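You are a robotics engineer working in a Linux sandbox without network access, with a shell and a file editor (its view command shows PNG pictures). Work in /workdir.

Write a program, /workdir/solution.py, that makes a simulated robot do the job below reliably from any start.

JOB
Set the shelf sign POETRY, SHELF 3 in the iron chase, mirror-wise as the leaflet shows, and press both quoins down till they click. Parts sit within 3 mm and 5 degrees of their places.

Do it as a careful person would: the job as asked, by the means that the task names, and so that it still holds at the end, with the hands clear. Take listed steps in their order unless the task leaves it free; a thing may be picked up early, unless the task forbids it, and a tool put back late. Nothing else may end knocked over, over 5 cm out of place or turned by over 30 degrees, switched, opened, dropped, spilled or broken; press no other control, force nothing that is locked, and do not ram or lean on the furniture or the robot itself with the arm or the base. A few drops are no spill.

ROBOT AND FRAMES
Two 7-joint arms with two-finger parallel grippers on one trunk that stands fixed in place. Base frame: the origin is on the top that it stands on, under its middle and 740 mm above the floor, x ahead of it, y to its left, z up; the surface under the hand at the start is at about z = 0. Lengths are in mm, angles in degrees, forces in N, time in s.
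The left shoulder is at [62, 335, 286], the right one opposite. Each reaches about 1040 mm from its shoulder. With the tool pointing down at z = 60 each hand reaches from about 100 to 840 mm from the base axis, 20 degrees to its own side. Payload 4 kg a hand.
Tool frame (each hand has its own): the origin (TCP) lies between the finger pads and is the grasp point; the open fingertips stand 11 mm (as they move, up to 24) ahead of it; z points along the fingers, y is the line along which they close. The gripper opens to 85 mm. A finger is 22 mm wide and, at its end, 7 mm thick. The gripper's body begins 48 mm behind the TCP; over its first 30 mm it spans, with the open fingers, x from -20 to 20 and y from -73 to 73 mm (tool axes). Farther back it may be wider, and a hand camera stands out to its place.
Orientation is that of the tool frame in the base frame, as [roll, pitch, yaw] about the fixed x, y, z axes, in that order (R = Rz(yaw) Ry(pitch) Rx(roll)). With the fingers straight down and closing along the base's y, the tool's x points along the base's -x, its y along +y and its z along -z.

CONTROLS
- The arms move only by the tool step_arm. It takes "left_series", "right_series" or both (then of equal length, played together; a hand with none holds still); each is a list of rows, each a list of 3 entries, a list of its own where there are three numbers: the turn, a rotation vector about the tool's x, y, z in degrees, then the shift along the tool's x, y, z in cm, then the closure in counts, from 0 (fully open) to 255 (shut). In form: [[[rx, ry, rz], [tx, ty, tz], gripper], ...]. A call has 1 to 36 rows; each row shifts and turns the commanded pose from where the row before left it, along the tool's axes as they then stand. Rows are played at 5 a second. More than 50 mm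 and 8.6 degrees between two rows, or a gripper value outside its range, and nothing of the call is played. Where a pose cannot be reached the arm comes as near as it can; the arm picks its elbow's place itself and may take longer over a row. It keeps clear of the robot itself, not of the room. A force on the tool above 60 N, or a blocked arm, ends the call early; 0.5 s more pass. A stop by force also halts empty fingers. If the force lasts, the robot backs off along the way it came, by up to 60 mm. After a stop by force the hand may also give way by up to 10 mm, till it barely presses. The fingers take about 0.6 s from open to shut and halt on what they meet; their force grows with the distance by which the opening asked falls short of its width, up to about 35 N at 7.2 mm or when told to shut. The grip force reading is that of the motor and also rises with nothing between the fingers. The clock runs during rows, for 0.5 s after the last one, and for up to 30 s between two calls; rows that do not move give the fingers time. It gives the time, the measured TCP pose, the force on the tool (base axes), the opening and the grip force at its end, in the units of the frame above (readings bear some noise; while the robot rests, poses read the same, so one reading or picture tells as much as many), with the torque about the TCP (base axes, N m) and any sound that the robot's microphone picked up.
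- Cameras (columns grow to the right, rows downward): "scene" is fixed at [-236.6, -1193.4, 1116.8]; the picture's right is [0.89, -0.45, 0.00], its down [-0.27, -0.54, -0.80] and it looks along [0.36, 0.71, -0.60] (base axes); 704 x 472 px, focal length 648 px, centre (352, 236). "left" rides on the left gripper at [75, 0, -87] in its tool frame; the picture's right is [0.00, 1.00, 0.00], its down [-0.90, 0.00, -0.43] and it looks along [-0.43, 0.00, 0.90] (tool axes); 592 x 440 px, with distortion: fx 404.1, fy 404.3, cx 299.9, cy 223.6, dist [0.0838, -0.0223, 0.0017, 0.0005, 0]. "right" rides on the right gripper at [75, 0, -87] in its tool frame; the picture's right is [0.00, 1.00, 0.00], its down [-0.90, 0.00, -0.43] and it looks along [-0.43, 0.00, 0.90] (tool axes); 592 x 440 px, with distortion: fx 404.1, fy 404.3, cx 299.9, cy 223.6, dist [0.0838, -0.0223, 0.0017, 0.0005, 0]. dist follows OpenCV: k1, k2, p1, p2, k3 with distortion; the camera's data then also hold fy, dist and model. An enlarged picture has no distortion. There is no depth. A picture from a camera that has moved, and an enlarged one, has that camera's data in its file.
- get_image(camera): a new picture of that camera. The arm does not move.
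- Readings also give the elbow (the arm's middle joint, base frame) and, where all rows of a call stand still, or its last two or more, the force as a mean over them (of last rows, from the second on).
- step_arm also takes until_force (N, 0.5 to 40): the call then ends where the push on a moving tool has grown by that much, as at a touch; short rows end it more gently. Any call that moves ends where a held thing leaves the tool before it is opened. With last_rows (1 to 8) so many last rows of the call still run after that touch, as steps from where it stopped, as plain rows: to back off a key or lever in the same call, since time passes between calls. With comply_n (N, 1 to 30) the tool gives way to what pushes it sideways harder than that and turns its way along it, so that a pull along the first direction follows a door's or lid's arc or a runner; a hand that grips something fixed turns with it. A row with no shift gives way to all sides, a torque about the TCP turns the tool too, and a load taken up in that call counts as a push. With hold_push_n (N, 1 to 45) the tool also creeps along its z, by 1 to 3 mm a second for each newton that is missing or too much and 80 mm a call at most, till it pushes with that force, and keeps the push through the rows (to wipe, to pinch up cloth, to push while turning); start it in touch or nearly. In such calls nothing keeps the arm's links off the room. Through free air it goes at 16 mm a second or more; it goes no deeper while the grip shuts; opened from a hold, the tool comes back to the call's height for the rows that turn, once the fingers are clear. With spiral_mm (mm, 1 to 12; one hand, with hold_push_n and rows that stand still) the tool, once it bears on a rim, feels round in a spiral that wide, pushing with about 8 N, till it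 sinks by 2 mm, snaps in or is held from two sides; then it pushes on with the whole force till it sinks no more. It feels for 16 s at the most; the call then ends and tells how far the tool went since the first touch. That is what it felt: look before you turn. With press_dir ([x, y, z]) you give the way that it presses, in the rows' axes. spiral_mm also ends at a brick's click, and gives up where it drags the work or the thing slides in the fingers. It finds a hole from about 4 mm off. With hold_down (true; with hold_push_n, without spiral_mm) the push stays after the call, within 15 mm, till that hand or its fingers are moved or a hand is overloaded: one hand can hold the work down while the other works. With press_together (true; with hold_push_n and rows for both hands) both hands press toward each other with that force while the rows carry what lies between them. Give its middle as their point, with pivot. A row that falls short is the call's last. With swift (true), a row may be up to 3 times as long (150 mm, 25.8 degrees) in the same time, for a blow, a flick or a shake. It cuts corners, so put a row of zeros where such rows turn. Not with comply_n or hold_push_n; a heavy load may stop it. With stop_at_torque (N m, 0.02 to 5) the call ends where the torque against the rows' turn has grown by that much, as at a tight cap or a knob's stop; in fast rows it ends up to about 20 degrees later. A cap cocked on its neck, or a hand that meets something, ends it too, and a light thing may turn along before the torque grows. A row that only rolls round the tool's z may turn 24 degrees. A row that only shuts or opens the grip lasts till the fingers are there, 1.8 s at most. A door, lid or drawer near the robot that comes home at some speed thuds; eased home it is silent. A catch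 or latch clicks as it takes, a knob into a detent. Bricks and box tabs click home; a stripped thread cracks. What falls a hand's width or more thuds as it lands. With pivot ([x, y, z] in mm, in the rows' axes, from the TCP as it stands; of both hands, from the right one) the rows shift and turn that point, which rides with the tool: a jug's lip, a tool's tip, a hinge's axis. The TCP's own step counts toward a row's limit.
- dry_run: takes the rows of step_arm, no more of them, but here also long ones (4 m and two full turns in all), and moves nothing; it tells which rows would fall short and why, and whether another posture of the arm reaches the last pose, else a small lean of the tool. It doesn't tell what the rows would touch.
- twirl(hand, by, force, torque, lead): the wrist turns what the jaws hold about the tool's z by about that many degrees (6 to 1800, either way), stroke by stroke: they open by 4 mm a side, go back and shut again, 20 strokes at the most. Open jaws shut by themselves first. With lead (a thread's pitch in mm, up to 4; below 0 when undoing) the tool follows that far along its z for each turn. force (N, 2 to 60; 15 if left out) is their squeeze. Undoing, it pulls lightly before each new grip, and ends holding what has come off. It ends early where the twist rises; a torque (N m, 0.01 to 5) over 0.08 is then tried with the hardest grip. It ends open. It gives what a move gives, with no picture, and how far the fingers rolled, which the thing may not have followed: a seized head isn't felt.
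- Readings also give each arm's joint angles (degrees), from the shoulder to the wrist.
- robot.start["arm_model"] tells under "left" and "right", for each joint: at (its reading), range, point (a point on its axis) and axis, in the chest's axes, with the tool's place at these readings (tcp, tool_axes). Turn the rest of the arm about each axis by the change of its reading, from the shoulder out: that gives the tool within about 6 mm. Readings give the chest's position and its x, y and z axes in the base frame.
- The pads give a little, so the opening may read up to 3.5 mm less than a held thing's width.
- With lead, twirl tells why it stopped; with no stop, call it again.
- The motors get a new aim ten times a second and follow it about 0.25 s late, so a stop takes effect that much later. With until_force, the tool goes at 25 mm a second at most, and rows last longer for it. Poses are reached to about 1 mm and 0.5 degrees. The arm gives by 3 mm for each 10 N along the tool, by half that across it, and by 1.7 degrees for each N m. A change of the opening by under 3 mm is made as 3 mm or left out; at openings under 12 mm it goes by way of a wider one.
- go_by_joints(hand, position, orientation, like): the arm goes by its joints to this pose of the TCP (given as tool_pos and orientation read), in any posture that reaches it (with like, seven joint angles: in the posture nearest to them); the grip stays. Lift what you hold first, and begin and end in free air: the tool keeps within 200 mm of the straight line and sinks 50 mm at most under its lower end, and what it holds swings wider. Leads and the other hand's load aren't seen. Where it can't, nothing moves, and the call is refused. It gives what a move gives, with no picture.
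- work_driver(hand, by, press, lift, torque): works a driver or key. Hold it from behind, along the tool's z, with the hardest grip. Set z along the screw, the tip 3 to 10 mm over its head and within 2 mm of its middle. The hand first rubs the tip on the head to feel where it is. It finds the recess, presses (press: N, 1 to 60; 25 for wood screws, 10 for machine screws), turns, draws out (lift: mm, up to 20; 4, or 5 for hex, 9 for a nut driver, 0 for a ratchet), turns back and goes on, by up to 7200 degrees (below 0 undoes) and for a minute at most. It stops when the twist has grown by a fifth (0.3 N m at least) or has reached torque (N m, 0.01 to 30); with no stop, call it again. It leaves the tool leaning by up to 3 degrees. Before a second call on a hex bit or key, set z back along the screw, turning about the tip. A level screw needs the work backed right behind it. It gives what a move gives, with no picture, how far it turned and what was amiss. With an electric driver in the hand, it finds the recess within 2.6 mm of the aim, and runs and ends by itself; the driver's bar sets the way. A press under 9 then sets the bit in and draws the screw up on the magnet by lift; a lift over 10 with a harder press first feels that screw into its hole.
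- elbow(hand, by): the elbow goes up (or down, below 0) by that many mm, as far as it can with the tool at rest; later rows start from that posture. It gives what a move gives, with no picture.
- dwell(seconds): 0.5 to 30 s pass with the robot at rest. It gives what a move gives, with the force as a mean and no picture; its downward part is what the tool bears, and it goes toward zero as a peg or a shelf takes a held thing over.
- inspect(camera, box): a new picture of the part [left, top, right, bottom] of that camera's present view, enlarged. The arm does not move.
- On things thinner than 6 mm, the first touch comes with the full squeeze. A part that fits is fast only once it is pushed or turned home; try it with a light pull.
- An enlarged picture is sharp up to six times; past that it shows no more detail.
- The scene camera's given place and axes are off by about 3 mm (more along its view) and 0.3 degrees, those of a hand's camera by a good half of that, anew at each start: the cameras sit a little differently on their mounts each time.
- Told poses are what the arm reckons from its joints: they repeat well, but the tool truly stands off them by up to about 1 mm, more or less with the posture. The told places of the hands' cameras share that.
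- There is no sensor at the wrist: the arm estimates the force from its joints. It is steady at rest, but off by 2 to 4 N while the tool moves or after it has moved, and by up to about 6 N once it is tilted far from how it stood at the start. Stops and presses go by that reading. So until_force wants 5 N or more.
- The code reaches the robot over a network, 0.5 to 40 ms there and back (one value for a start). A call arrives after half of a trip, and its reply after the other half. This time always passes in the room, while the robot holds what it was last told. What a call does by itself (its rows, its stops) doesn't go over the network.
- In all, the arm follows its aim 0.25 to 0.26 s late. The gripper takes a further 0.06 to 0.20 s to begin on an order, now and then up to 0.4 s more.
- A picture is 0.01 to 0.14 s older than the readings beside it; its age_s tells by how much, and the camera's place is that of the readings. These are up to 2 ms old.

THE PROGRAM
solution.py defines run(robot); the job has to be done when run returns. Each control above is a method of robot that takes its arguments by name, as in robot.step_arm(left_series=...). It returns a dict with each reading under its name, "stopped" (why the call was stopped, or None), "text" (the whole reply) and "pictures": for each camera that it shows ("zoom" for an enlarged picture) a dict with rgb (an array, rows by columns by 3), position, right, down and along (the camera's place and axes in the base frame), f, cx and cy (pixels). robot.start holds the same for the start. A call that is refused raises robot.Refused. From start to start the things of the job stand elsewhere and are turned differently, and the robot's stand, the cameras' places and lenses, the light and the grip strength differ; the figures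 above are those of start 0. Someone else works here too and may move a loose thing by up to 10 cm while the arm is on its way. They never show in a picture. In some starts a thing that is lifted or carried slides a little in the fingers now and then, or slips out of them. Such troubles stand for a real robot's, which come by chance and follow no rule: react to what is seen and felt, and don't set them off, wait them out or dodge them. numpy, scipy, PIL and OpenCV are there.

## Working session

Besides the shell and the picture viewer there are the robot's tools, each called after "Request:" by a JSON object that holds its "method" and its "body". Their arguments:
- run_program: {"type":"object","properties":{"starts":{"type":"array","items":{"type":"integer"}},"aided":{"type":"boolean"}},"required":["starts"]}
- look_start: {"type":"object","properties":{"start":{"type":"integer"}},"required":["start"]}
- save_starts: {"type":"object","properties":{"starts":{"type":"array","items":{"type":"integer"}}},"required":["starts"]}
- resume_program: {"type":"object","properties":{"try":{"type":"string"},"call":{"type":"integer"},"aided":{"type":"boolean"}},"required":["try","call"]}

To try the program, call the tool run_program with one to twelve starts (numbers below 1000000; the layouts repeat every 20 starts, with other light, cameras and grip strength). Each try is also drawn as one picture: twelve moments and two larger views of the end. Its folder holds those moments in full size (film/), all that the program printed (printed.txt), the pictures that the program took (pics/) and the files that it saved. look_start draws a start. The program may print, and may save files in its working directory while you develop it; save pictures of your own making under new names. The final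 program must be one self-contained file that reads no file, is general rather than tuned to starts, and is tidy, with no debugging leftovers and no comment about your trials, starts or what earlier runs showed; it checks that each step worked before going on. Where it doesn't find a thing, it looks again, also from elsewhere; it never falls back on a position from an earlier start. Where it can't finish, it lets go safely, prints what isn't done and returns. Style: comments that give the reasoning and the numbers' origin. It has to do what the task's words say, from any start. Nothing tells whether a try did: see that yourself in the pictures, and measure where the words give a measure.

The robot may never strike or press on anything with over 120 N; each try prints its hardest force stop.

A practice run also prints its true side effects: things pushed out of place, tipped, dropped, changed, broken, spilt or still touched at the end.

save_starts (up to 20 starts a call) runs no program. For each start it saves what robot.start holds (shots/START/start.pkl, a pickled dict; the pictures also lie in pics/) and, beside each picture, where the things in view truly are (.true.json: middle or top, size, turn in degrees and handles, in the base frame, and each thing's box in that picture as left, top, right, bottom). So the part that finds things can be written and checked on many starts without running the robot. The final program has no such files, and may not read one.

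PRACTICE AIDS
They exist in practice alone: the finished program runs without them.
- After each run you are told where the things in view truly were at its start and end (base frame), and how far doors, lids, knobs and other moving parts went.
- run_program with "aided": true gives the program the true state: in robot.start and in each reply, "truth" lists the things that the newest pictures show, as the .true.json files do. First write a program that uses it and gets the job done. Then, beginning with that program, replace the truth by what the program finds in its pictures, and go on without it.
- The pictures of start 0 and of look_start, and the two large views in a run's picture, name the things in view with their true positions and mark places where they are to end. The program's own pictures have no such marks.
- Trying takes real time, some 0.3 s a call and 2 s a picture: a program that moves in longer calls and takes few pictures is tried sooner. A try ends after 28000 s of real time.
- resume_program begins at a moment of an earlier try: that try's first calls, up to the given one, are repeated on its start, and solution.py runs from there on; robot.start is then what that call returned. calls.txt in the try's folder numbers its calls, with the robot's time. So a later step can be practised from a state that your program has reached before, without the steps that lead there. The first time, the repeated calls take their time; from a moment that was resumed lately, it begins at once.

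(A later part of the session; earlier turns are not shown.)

Request:
{"method": "run_program", "body": {"starts": [248,249,250,251,252,253,254,255,256,257]}}

```text
start 248: the program ran to its end; ended at 827 s after 694 calls; force stops 0; side effects: none; picture: runs/046_start248/film.png
truly, at the start (base frame, mm): iron chase middle [379.0, -48.0, 8.0], turned -88.0 degrees; narrow quad middle [406.0, 256.0, 15.0], turned -28.0 degrees; letter p block middle [271.0, -62.0, 12.0], turned -129.0 degrees; letter o block middle [537.0, -297.0, 12.0], turned -4.0 degrees; letter e block middle [527.0, 37.0, 12.0], turned -54.0 degrees; letter t block middle [355.0, -363.0, 18.0], turned -137.0 degrees; letter r block middle [569.0, -387.0, 12.0], turned -101.0 degrees; letter y block middle [175.0, -295.0, 12.0], turned 92.0 degrees; narrow quad middle [634.0, -345.0, 9.0], turned 169.0 degrees; long reglet middle [489.0, -88.0, 9.0], turned -86.0 degrees; letter s block middle [262.0, -471.0, 12.0], turned -161.0 degrees; letter h block middle [204.0, 136.0, 12.0], turned -132.0 degrees; letter e block middle [540.0, 320.0, 12.0], turned 174.0 degrees; letter l block middle [336.0, 384.0, 12.0], turned -130.0 degrees; letter f block middle [218.0, 193.0, 12.0], turned -163.0 degrees; word space block middle [256.0, 22.0, 9.0], turned -133.0 degrees
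truly, at the end (base frame, mm): iron chase middle [379.0, -48.0, 8.0], turned -88.0 degrees; narrow quad middle [420.0, -136.0, 13.0], turned -88.0 degrees; letter p block middle [420.0, -119.0, 16.0], turned -88.0 degrees; letter o block middle [419.0, -96.0, 16.0], turned 92.0 degrees; letter e block middle [418.0, -74.0, 16.0], turned -88.0 degrees; letter t block middle [418.0, -53.0, 16.0], turned -88.0 degrees; letter r block middle [417.0, -30.0, 16.0], turned -88.0 degrees; letter y block middle [416.0, -7.0, 16.0], turned -88.0 degrees; narrow quad middle [416.0, 11.0, 13.0], turned 92.0 degrees; long reglet middle [394.0, -63.0, 13.0], turned -88.0 degrees; letter s block middle [372.0, -132.0, 16.0], turned -88.0 degrees; letter h block middle [371.0, -108.0, 16.0], turned -88.0 degrees; letter e block middle [371.0, -85.0, 16.0], turned -88.0 degrees; letter l block middle [370.0, -66.0, 16.0], turned -88.0 degrees; letter f block middle [369.0, -48.0, 16.0], turned -88.0 degrees; word space block middle [369.0, -22.0, 13.0], turned -88.0 degrees
the right hand stopped: stopped in row 7 (right hand): the held thing left the tool; the commanded pose is now the measured one; looking again
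the R is not where it was; looking again
the red quoin did not go down; looking again

start 249: the program ran to its end; ended at 854 s after 695 calls; force stops 0; side effects: none; picture: runs/046_start249/film.png
truly, at the start (base frame, mm): iron chase middle [377.0, 7.0, 8.0], turned -85.0 degrees; narrow quad middle [411.0, 472.0, 9.0], turned -41.0 degrees; letter p block middle [387.0, -318.0, 18.0], turned -65.0 degrees; letter o block middle [286.0, -412.0, 12.0], turned -119.0 degrees; letter e block middle [430.0, 181.0, 18.0], turned 9.0 degrees; letter t block middle [300.0, -245.0, 12.0], turned 75.0 degrees; letter r block middle [260.0, -137.0, 12.0], turned -141.0 degrees; letter y block middle [104.0, -61.0, 12.0], turned -110.0 degrees; narrow quad middle [469.0, -288.0, 15.0], turned -121.0 degrees; long reglet middle [491.0, -25.0, 9.0], turned -90.0 degrees; letter s block middle [203.0, -199.0, 12.0], turned 170.0 degrees; letter h block middle [537.0, 167.0, 12.0], turned 37.0 degrees; letter e block middle [251.0, 182.0, 12.0], turned 24.0 degrees; letter l block middle [442.0, 275.0, 18.0], turned 107.0 degrees; letter f block middle [103.0, 150.0, 12.0], turned 119.0 degrees; word space block middle [191.0, 28.0, 9.0], turned 85.0 degrees
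truly, at the end (base frame, mm): iron chase middle [378.0, 7.0, 8.0], turned -85.0 degrees; narrow quad middle [424.0, -78.0, 13.0], turned -85.0 degrees; letter p block middle [422.0, -61.0, 16.0], turned -85.0 degrees; letter o block middle [420.0, -38.0, 16.0], turned -85.0 degrees; letter e block middle [418.0, -16.0, 16.0], turned -85.0 degrees; letter t block middle [417.0, 5.0, 16.0], turned -85.0 degrees; letter r block middle [415.0, 27.0, 16.0], turned -85.0 degrees; letter y block middle [413.0, 50.0, 16.0], turned -85.0 degrees; narrow quad middle [411.0, 68.0, 13.0], turned -85.0 degrees; long reglet middle [393.0, -7.0, 13.0], turned -85.0 degrees; letter s block middle [375.0, -77.0, 16.0], turned -85.0 degrees; letter h block middle [373.0, -53.0, 16.0], turned -85.0 degrees; letter e block middle [371.0, -31.0, 16.0], turned -85.0 degrees; letter l block middle [370.0, -12.0, 16.0], turned -85.0 degrees; letter f block middle [368.0, 7.0, 16.0], turned -85.0 degrees; word space block middle [366.0, 33.0, 13.0], turned 95.0 degrees
the right hand stopped: stopped in row 12 (right hand): the held thing left the tool; the commanded pose is now the measured one; looking again
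the right hand stopped: stopped in row 1 (right hand): the held thing left the tool; the commanded pose is now the measured one; looking again

start 250: the program ran to its end; ended at 815 s after 657 calls; force stops 0; side effects: none; picture: runs/046_start250/film.png
truly, at the start (base frame, mm): iron chase middle [326.0, -73.0, 8.0], turned 85.0 degrees; narrow quad middle [409.0, 149.0, 15.0], turned -73.0 degrees; letter p block middle [125.0, -248.0, 12.0], turned 73.0 degrees; letter o block middle [442.0, -13.0, 12.0], turned 39.0 degrees; letter e block middle [245.0, 309.0, 12.0], turned -80.0 degrees; letter t block middle [499.0, -505.0, 12.0], turned 180.0 degrees; letter r block middle [241.0, -266.0, 12.0], turned 163.0 degrees; letter y block middle [398.0, -261.0, 18.0], turned -10.0 degrees; narrow quad middle [458.0, -201.0, 9.0], turned 172.0 degrees; long reglet middle [529.0, 211.0, 9.0], turned -85.0 degrees; letter s block middle [439.0, -507.0, 12.0], turned -105.0 degrees; letter h block middle [465.0, 195.0, 18.0], turned 80.0 degrees; letter e block middle [214.0, 100.0, 12.0], turned 28.0 degrees; letter l block middle [381.0, 293.0, 18.0], turned 95.0 degrees; letter f block middle [533.0, -229.0, 12.0], turned -7.0 degrees; word space block middle [285.0, 224.0, 9.0], turned 19.0 degrees
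truly, at the end (base frame, mm): iron chase middle [325.0, -73.0, 8.0], turned 85.0 degrees; narrow quad middle [294.0, 19.0, 13.0], turned -95.0 degrees; letter p block middle [293.0, 2.0, 16.0], turned 85.0 degrees; letter o block middle [291.0, -21.0, 16.0], turned -95.0 degrees; letter e block middle [289.0, -43.0, 16.0], turned 85.0 degrees; letter t block middle [287.0, -64.0, 16.0], turned 85.0 degrees; letter r block middle [285.0, -86.0, 16.0], turned 85.0 degrees; letter y block middle [283.0, -110.0, 16.0], turned 85.0 degrees; narrow quad middle [281.0, -128.0, 13.0], turned 85.0 degrees; long reglet middle [360.0, -61.0, 13.0], turned -95.0 degrees; letter s block middle [342.0, 9.0, 16.0], turned 85.0 degrees; letter h block middle [340.0, -14.0, 16.0], turned 85.0 degrees; letter e block middle [338.0, -37.0, 16.0], turned 85.0 degrees; letter l block middle [336.0, -56.0, 16.0], turned 85.0 degrees; letter f block middle [334.0, -74.0, 16.0], turned 85.0 degrees; word space block middle [332.0, -100.0, 13.0], turned 85.0 degrees
the left hand stopped: stopped in row 5 (left hand): the held thing left the tool; the commanded pose is now the measured one; looking again

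start 251: the program ran to its end; ended at 747 s after 569 calls; force stops 0; side effects: none; picture: runs/046_start251/film.png
truly, at the start (base frame, mm): iron chase middle [373.0, -47.0, 8.0], turned -88.0 degrees; narrow quad middle [311.0, 180.0, 9.0], turned -99.0 degrees; letter p block middle [627.0, -269.0, 12.0], turned -45.0 degrees; letter o block middle [229.0, -38.0, 12.0], turned -177.0 degrees; letter e block middle [324.0, 121.0, 12.0], turned 30.0 degrees; letter t block middle [153.0, 29.0, 12.0], turned -39.0 degrees; letter r block middle [394.0, -476.0, 12.0], turned -25.0 degrees; letter y block middle [513.0, -149.0, 12.0], turned -88.0 degrees; narrow quad middle [204.0, -405.0, 9.0], turned -26.0 degrees; long reglet middle [512.0, -37.0, 9.0], turned -91.0 degrees; letter s block middle [385.0, -390.0, 18.0], turned 50.0 degrees; letter h block middle [640.0, 258.0, 12.0], turned 48.0 degrees; letter e block middle [283.0, 392.0, 12.0], turned 161.0 degrees; letter l block middle [263.0, 39.0, 12.0], turned 114.0 degrees; letter f block middle [252.0, 118.0, 12.0], turned 129.0 degrees; word space block middle [215.0, 304.0, 9.0], turned -68.0 degrees
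truly, at the end (base frame, mm): iron chase middle [373.0, -47.0, 8.0], turned -88.0 degrees; narrow quad middle [415.0, -134.0, 13.0], turned -88.0 degrees; letter p block middle [414.0, -117.0, 16.0], turned -88.0 degrees; letter o block middle [414.0, -94.0, 16.0], turned -88.0 degrees; letter e block middle [413.0, -72.0, 16.0], turned -88.0 degrees; letter t block middle [412.0, -51.0, 16.0], turned -88.0 degrees; letter r block middle [412.0, -29.0, 16.0], turned -88.0 degrees; letter y block middle [411.0, -5.0, 16.0], turned -88.0 degrees; narrow quad middle [410.0, 13.0, 13.0], turned 92.0 degrees; long reglet middle [341.0, -63.0, 13.0], turned -88.0 degrees; letter s block middle [367.0, -131.0, 16.0], turned -88.0 degrees; letter h block middle [366.0, -107.0, 16.0], turned -88.0 degrees; letter e block middle [365.0, -84.0, 16.0], turned -88.0 degrees; letter l block middle [365.0, -65.0, 16.0], turned -88.0 degrees; letter f block middle [364.0, -46.0, 16.0], turned -88.0 degrees; word space block middle [363.0, -20.0, 13.0], turned -88.0 degrees

start 252: the program ran to its end; ended at 685 s after 577 calls; force stops 0; side effects: none; picture: runs/046_start252/film.png
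truly, at the start (base frame, mm): iron chase middle [365.0, -20.0, 8.0], turned -90.0 degrees; narrow quad middle [532.0, 132.0, 9.0], turned 164.0 degrees; letter p block middle [527.0, -190.0, 12.0], turned -41.0 degrees; letter o block middle [420.0, -246.0, 18.0], turned 167.0 degrees; letter e block middle [214.0, 184.0, 12.0], turned -170.0 degrees; letter t block middle [504.0, -440.0, 12.0], turned 144.0 degrees; letter r block middle [516.0, -124.0, 12.0], turned 100.0 degrees; letter y block middle [472.0, -364.0, 18.0], turned 57.0 degrees; narrow quad middle [403.0, -198.0, 15.0], turned -13.0 degrees; long reglet middle [162.0, 86.0, 9.0], turned -26.0 degrees; letter s block middle [392.0, -331.0, 18.0], turned 82.0 degrees; letter h block middle [270.0, 398.0, 12.0], turned -64.0 degrees; letter e block middle [307.0, 128.0, 12.0], turned 79.0 degrees; letter l block middle [442.0, 282.0, 18.0], turned -5.0 degrees; letter f block middle [478.0, 16.0, 12.0], turned 104.0 degrees; word space block middle [225.0, -39.0, 9.0], turned -3.0 degrees
truly, at the end (base frame, mm): iron chase middle [365.0, -20.0, 8.0], turned -90.0 degrees; narrow quad middle [404.0, 38.0, 13.0], turned 90.0 degrees; letter p block middle [404.0, -92.0, 16.0], turned -90.0 degrees; letter o block middle [404.0, -69.0, 16.0], turned -90.0 degrees; letter e block middle [356.0, -57.0, 16.0], turned -90.0 degrees; letter t block middle [404.0, -26.0, 16.0], turned -90.0 degrees; letter r block middle [404.0, -3.0, 16.0], turned -90.0 degrees; letter y block middle [404.0, 20.0, 16.0], turned -90.0 degrees; narrow quad middle [404.0, -109.0, 13.0], turned -90.0 degrees; long reglet middle [332.0, -35.0, 13.0], turned -90.0 degrees; letter s block middle [356.0, -103.0, 16.0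], turned -90.0 degrees; letter h block middle [356.0, -79.0, 16.0], turned -90.0 degrees; letter e block middle [404.0, -46.0, 16.0], turned -90.0 degrees; letter l block middle [356.0, -38.0, 16.0], turned -90.0 degrees; letter f block middle [356.0, -19.0, 16.0], turned -90.0 degrees; word space block middle [356.0, 7.0, 13.0], turned -90.0 degrees

start 253: the program ran to its end; ended at 761 s after 589 calls; force stops 0; side effects: none; picture: runs/046_start253/film.png
truly, at the start (base frame, mm): iron chase middle [368.0, 42.0, 8.0], turned -89.0 degrees; narrow quad middle [641.0, 251.0, 9.0], turned -152.0 degrees; letter p block middle [385.0, -266.0, 18.0], turned 14.0 degrees; letter o block middle [251.0, -282.0, 12.0], turned -75.0 degrees; letter e block middle [507.0, 148.0, 12.0], turned -127.0 degrees; letter t block middle [199.0, -64.0, 12.0], turned 12.0 degrees; letter r block middle [450.0, -214.0, 18.0], turned -60.0 degrees; letter y block middle [311.0, -390.0, 12.0], turned 164.0 degrees; narrow quad middle [576.0, -341.0, 9.0], turned 127.0 degrees; long reglet middle [490.0, 28.0, 9.0], turned -88.0 degrees; letter s block middle [312.0, -238.0, 12.0], turned -132.0 degrees; letter h block middle [214.0, 18.0, 12.0], turned -80.0 degrees; letter e block middle [555.0, 341.0, 12.0], turned -178.0 degrees; letter l block middle [232.0, 224.0, 12.0], turned -34.0 degrees; letter f block middle [529.0, 209.0, 12.0], turned -118.0 degrees; word space block middle [296.0, 248.0, 9.0], turned -168.0 degrees
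truly, at the end (base frame, mm): iron chase middle [369.0, 41.0, 8.0], turned -89.0 degrees; narrow quad middle [407.0, 100.0, 13.0], turned -89.0 degrees; letter p block middle [408.0, -30.0, 16.0], turned -89.0 degrees; letter o block middle [408.0, -7.0, 16.0], turned -89.0 degrees; letter e block middle [408.0, 15.0, 16.0], turned -89.0 degrees; letter t block middle [407.0, 36.0, 16.0], turned -89.0 degrees; letter r block middle [407.0, 59.0, 16.0], turned -89.0 degrees; letter y block middle [407.0, 82.0, 16.0], turned -89.0 degrees; narrow quad middle [408.0, -47.0, 13.0], turned -89.0 degrees; long reglet middle [384.0, 26.0, 13.0], turned -89.0 degrees; letter s block middle [360.0, -42.0, 16.0], turned -89.0 degrees; letter h block middle [360.0, -18.0, 16.0], turned -89.0 degrees; letter e block middle [360.0, 4.0, 16.0], turned -89.0 degrees; letter l block middle [360.0, 23.0, 16.0], turned -89.0 degrees; letter f block middle [359.0, 42.0, 16.0], turned -89.0 degrees; word space block middle [359.0, 68.0, 13.0], turned -89.0 degrees

start 254: the program ran to its end; ended at 757 s after 626 calls; force stops 0; side effects: none; picture: runs/046_start254/film.png
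truly, at the start (base frame, mm): iron chase middle [330.0, 78.0, 8.0], turned -91.0 degrees; narrow quad middle [492.0, 180.0, 9.0], turned -90.0 degrees; letter p block middle [503.0, -298.0, 12.0], turned 123.0 degrees; letter o block middle [138.0, -103.0, 12.0], turned -90.0 degrees; letter e block middle [83.0, 136.0, 12.0], turned 34.0 degrees; letter t block middle [84.0, 51.0, 12.0], turned 28.0 degrees; letter r block middle [240.0, -179.0, 12.0], turned 112.0 degrees; letter y block middle [413.0, -95.0, 18.0], turned 103.0 degrees; narrow quad middle [201.0, -91.0, 9.0], turned 107.0 degrees; long reglet middle [431.0, 112.0, 9.0], turned -89.0 degrees; letter s block middle [487.0, -110.0, 12.0], turned 76.0 degrees; letter h block middle [548.0, 395.0, 12.0], turned -136.0 degrees; letter l block middle [403.0, 395.0, 18.0], turned -42.0 degrees; letter f block middle [268.0, 319.0, 12.0], turned 167.0 degrees; word space block middle [193.0, 332.0, 9.0], turned 1.0 degrees; figure three block middle [367.0, -279.0, 18.0], turned -137.0 degrees
truly, at the end (base frame, mm): iron chase middle [330.0, 78.0, 8.0], turned -91.0 degrees; narrow quad middle [370.0, 136.0, 13.0], turned -91.0 degrees; letter p block middle [368.0, 5.0, 16.0], turned -91.0 degrees; letter o block middle [368.0, 29.0, 16.0], turned -91.0 degrees; letter e block middle [320.0, 41.0, 16.0], turned -91.0 degrees; letter t block middle [369.0, 72.0, 16.0], turned -91.0 degrees; letter r block middle [369.0, 94.0, 16.0], turned -91.0 degrees; letter y block middle [370.0, 118.0, 16.0], turned -91.0 degrees; narrow quad middle [367.0, -11.0, 13.0], turned 89.0 degrees; long reglet middle [345.0, 63.0, 13.0], turned -91.0 degrees; letter s block middle [320.0, -5.0, 16.0], turned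 -91.0 degrees; letter h block middle [320.0, 19.0, 16.0], turned -91.0 degrees; letter e block middle [369.0, 51.0, 16.0], turned -91.0 degrees; letter l block middle [321.0, 60.0, 16.0], turned -91.0 degrees; letter f block middle [321.0, 79.0, 16.0], turned -91.0 degrees; word space block middle [322.0, 105.0, 13.0], turned 89.0 degrees
the O is not where it was; looking again

start 255: the program ran to its end; ended at 657 s after 547 calls; force stops 0; side effects: none; picture: runs/046_start255/film.png
truly, at the start (base frame, mm): iron chase middle [366.0, -74.0, 8.0], turned -86.0 degrees; narrow quad middle [421.0, 177.0, 15.0], turned -92.0 degrees; letter p block middle [425.0, -512.0, 12.0], turned -34.0 degrees; letter o block middle [515.0, -190.0, 12.0], turned 96.0 degrees; letter e block middle [159.0, 144.0, 12.0], turned -67.0 degrees; letter t block middle [243.0, 2.0, 12.0], turned -24.0 degrees; letter r block middle [457.0, -326.0, 18.0], turned 105.0 degrees; letter y block middle [231.0, -240.0, 12.0], turned -8.0 degrees; narrow quad middle [412.0, -359.0, 15.0], turned -161.0 degrees; long reglet middle [480.0, -70.0, 9.0], turned -89.0 degrees; letter s block middle [531.0, -274.0, 12.0], turned -161.0 degrees; letter h block middle [486.0, 80.0, 12.0], turned -1.0 degrees; letter e block middle [151.0, -83.0, 12.0], turned 108.0 degrees; letter l block middle [569.0, 177.0, 12.0], turned -135.0 degrees; letter f block middle [238.0, -55.0, 12.0], turned -128.0 degrees; word space block middle [241.0, -139.0, 9.0], turned -18.0 degrees
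truly, at the end (base frame, mm): iron chase middle [367.0, -74.0, 8.0], turned -86.0 degrees; narrow quad middle [412.0, -160.0, 13.0], turned 94.0 degrees; letter p block middle [410.0, -143.0, 16.0], turned -86.0 degrees; letter o block middle [409.0, -120.0, 16.0], turned -86.0 degrees; letter e block middle [360.0, -111.0, 16.0], turned -86.0 degrees; letter t block middle [406.0, -77.0, 16.0], turned -86.0 degrees; letter r block middle [404.0, -54.0, 16.0], turned -86.0 degrees; letter y block middle [402.0, -31.0, 16.0], turned -86.0 degrees; narrow quad middle [401.0, -13.0, 13.0], turned -86.0 degrees; long reglet middle [382.0, -88.0, 13.0], turned -86.0 degrees; letter s block middle [363.0, -158.0, 16.0], turned -86.0 degrees; letter h block middle [362.0, -134.0, 16.0], turned -86.0 degrees; letter e block middle [407.0, -98.0, 16.0], turned -86.0 degrees; letter l block middle [359.0, -93.0, 16.0], turned -86.0 degrees; letter f block middle [357.0, -74.0, 16.0], turned -86.0 degrees; word space block middle [355.0, -48.0, 13.0], turned -86.0 degrees

start 256: the program ran to its end; ended at 797 s after 625 calls; force stops 0; side effects: none; picture: runs/046_start256/film.png
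truly, at the start (base frame, mm): iron chase middle [365.0, 80.0, 8.0], turned -90.0 degrees; narrow quad middle [315.0, 316.0, 9.0], turned 167.0 degrees; letter p block middle [529.0, 170.0, 12.0], turned -19.0 degrees; letter o block middle [476.0, -263.0, 18.0], turned 175.0 degrees; letter e block middle [254.0, 378.0, 12.0], turned 162.0 degrees; letter t block middle [246.0, 85.0, 12.0], turned 140.0 degrees; letter r block middle [301.0, -238.0, 12.0], turned 95.0 degrees; letter y block middle [578.0, -270.0, 12.0], turned -76.0 degrees; narrow quad middle [304.0, -351.0, 9.0], turned -14.0 degrees; long reglet middle [471.0, 108.0, 9.0], turned -93.0 degrees; letter s block middle [543.0, -181.0, 12.0], turned -20.0 degrees; letter h block middle [324.0, 555.0, 12.0], turned -9.0 degrees; letter e block middle [222.0, 436.0, 12.0], turned 0.0 degrees; letter l block middle [208.0, 183.0, 12.0], turned 153.0 degrees; letter f block middle [307.0, 246.0, 12.0], turned 64.0 degrees; word space block middle [159.0, 339.0, 9.0], turned 93.0 degrees
truly, at the end (base frame, mm): iron chase middle [365.0, 80.0, 8.0], turned -90.0 degrees; narrow quad middle [404.0, -9.0, 13.0], turned 90.0 degrees; letter p block middle [404.0, 8.0, 16.0], turned -90.0 degrees; letter o block middle [404.0, 31.0, 16.0], turned -90.0 degrees; letter e block middle [404.0, 53.0, 16.0], turned -90.0 degrees; letter t block middle [404.0, 74.0, 16.0], turned -90.0 degrees; letter r block middle [404.0, 97.0, 16.0], turned -90.0 degrees; letter y block middle [404.0, 120.0, 16.0], turned -90.0 degrees; narrow quad middle [404.0, 138.0, 13.0], turned 90.0 degrees; long reglet middle [380.0, 65.0, 13.0], turned -90.0 degrees; letter s block middle [356.0, -4.0, 16.0], turned -90.0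 degrees; letter h block middle [356.0, 20.0, 16.0], turned -90.0 degrees; letter e block middle [356.0, 43.0, 16.0], turned -90.0 degrees; letter l block middle [356.0, 62.0, 16.0], turned -90.0 degrees; letter f block middle [356.0, 81.0, 16.0], turned -90.0 degrees; word space block middle [356.0, 107.0, 13.0], turned 90.0 degrees
the blue quoin did not go down; looking again

start 257: the program ran to its end; ended at 708 s after 555 calls; force stops 0; side effects: none; picture: runs/046_start257/film.png
truly, at the start (base frame, mm): iron chase middle [315.0, -20.0, 8.0], turned -90.0 degrees; narrow quad middle [263.0, 270.0, 9.0], turned -43.0 degrees; letter p block middle [306.0, -501.0, 12.0], turned 33.0 degrees; letter o block middle [245.0, -435.0, 12.0], turned -26.0 degrees; letter e block middle [181.0, 22.0, 12.0], turned -32.0 degrees; letter t block middle [209.0, -69.0, 12.0], turned 63.0 degrees; letter r block middle [244.0, -359.0, 12.0], turned 74.0 degrees; letter y block middle [396.0, -389.0, 18.0], turned 97.0 degrees; narrow quad middle [216.0, -288.0, 9.0], turned -35.0 degrees; long reglet middle [424.0, 8.0, 9.0], turned -83.0 degrees; letter s block middle [151.0, -181.0, 12.0], turned 106.0 degrees; letter h block middle [189.0, 352.0, 12.0], turned 148.0 degrees; letter e block middle [225.0, 186.0, 12.0], turned -49.0 degrees; letter l block middle [343.0, 117.0, 12.0], turned -76.0 degrees; letter f block middle [470.0, 119.0, 12.0], turned 32.0 degrees; word space block middle [161.0, 274.0, 9.0], turned -32.0 degrees
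truly, at the end (base frame, mm): iron chase middle [315.0, -20.0, 8.0], turned -90.0 degrees; narrow quad middle [354.0, -109.0, 13.0], turned -90.0 degrees; letter p block middle [354.0, -92.0, 16.0], turned -90.0 degrees; letter o block middle [354.0, -69.0, 16.0], turned 90.0 degrees; letter e block middle [306.0, -57.0, 16.0], turned -90.0 degrees; letter t block middle [354.0, -26.0, 16.0], turned -90.0 degrees; letter r block middle [354.0, -3.0, 16.0], turned -90.0 degrees; letter y block middle [354.0, 20.0, 16.0], turned -90.0 degrees; narrow quad middle [354.0, 38.0, 13.0], turned -90.0 degrees; long reglet middle [330.0, -35.0, 13.0], turned -90.0 degrees; letter s block middle [306.0, -104.0, 16.0], turned -90.0 degrees; letter h block middle [306.0, -80.0, 16.0], turned -90.0 degrees; letter e block middle [354.0, -47.0, 16.0], turned -90.0 degrees; letter l block middle [306.0, -38.0, 16.0], turned -90.0 degrees; letter f block middle [306.0, -19.0, 16.0], turned -90.0 degrees; word space block middle [306.0, 7.0, 13.0], turned 90.0 degrees
```

```bash
cd /workdir && python3 dev/verify.py 046; ls runs/046_start248; grep -il "leant\|hardest press" -r runs/046_start2*/*.txt; head -c 1500 runs/046_start248/calls.txt
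```

```text
248 chase 0.80 found 20 max mm 1.1 deg 0.6 | ['the right hand stopped: stopped in row 7 (right hand): the held thing left ', 'the R is not where it was; looking again', 'the red quoin did not go down; looking again']
249 chase 0.80 found 20 max mm 1.2 deg 1.5 | ['the right hand stopped: stopped in row 12 (right hand): the held thing left', 'the right hand stopped: stopped in row 1 (right hand): the held thing left ']
250 chase 0.78 found 20 max mm 1.1 deg 1.4 | ['the left hand stopped: stopped in row 5 (left hand): the held thing left th']
251 chase 0.80 found 20 max mm 1.1 deg 2.7 | []
252 chase 0.80 found 20 max mm 1.4 deg 1.4 | []
253 chase 0.84 found 20 max mm 0.9 deg 1.9 | []
254 chase 0.81 found 20 max mm 1.3 deg 2.1 | ['the O is not where it was; looking again']
255 chase 0.81 found 20 max mm 0.9 deg 1.7 | []
256 chase 0.82 found 20 max mm 0.8 deg 1.3 | ['the blue quoin did not go down; looking again']
257 chase 0.79 found 20 max mm 1.0 deg 1.7 | []
calls.txt
film
film.png
pics
printed.txt
solution.py
1 1.8 s step_arm
2 4.7 s go_by_joints
3 5.4 s step_arm
4 9.5 s go_by_joints
5 9.6 s inspect
6 9.7 s inspect
7 11.9 s go_by_joints
8 11.9 s inspect
9 14.1 s go_by_joints
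10 14.2 s inspect
11 16.4 s go_by_joints
12 16.5 s inspect
13 17.5 s go_by_joints
14 18.3 s step_arm
15 22.4 s go_by_joints
16 22.4 s inspect
17 22.5 s inspect
18 24.7 s go_by_joints
19 24.7 s inspect
20 26.9 s go_by_joints
21 26.9 s inspect
22 29.2 s go_by_joints
23 29.2 s inspect
24 40.3 s dry_run
25 43.6 s step_arm
26 43.7 s inspect
27 45.2 s step_arm
28 50.0 s go_by_joints
29 50.0 s dry_run
30 50.3 s dry_run
31 53.9 s step_arm
32 53.9 s inspect
33 54.9 s step_arm
34 54.9 s dry_run
35 57.5 s step_arm
36 57.5 s inspect
37 58.3 s step_arm
38 59.9 s step_arm
39 60.8 s step_arm
40 61.5 s step_arm
41 65.1 s step_arm
42 65.1 s inspect
43 65.9 s step_arm
44 67.5 s step_arm
45 68.8 s step_arm
46 69.6 s step_arm
47 70.9 s step_arm
48 71.7 s step_arm
49 71.7 s inspect
50 71.8 s dry_run
51 72.1 s dry_run
52 74.3 s step_arm
53 74.3 s inspect
54 75.6 s step_arm
55 75.7 s dry_run
56 77.0 s step_arm
57 77.1 s inspect
58 77.9 s step_arm
59 79.4 s step_arm
60 81.1 s step_arm
61 82.0 s step_arm
62 84.2 s step_arm
63 84.2 s inspect
64 85.1 s step_arm
65 86.6 s step_arm
66 88.1 s step_arm
67 88.9 s step_arm
68 89.8 s step_arm
69 90.6 s step_arm
70 90.6 s inspect
71 93.7 s step_arm
72 99.4 s go_by_joints
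73 99.4 s dry_run
74 99.7 s dry_run
75 104.2 s step_arm
76 104.3 s inspect
77 104.9 s dry_run
78 105.9 s step_arm
79 105.9 s 
```

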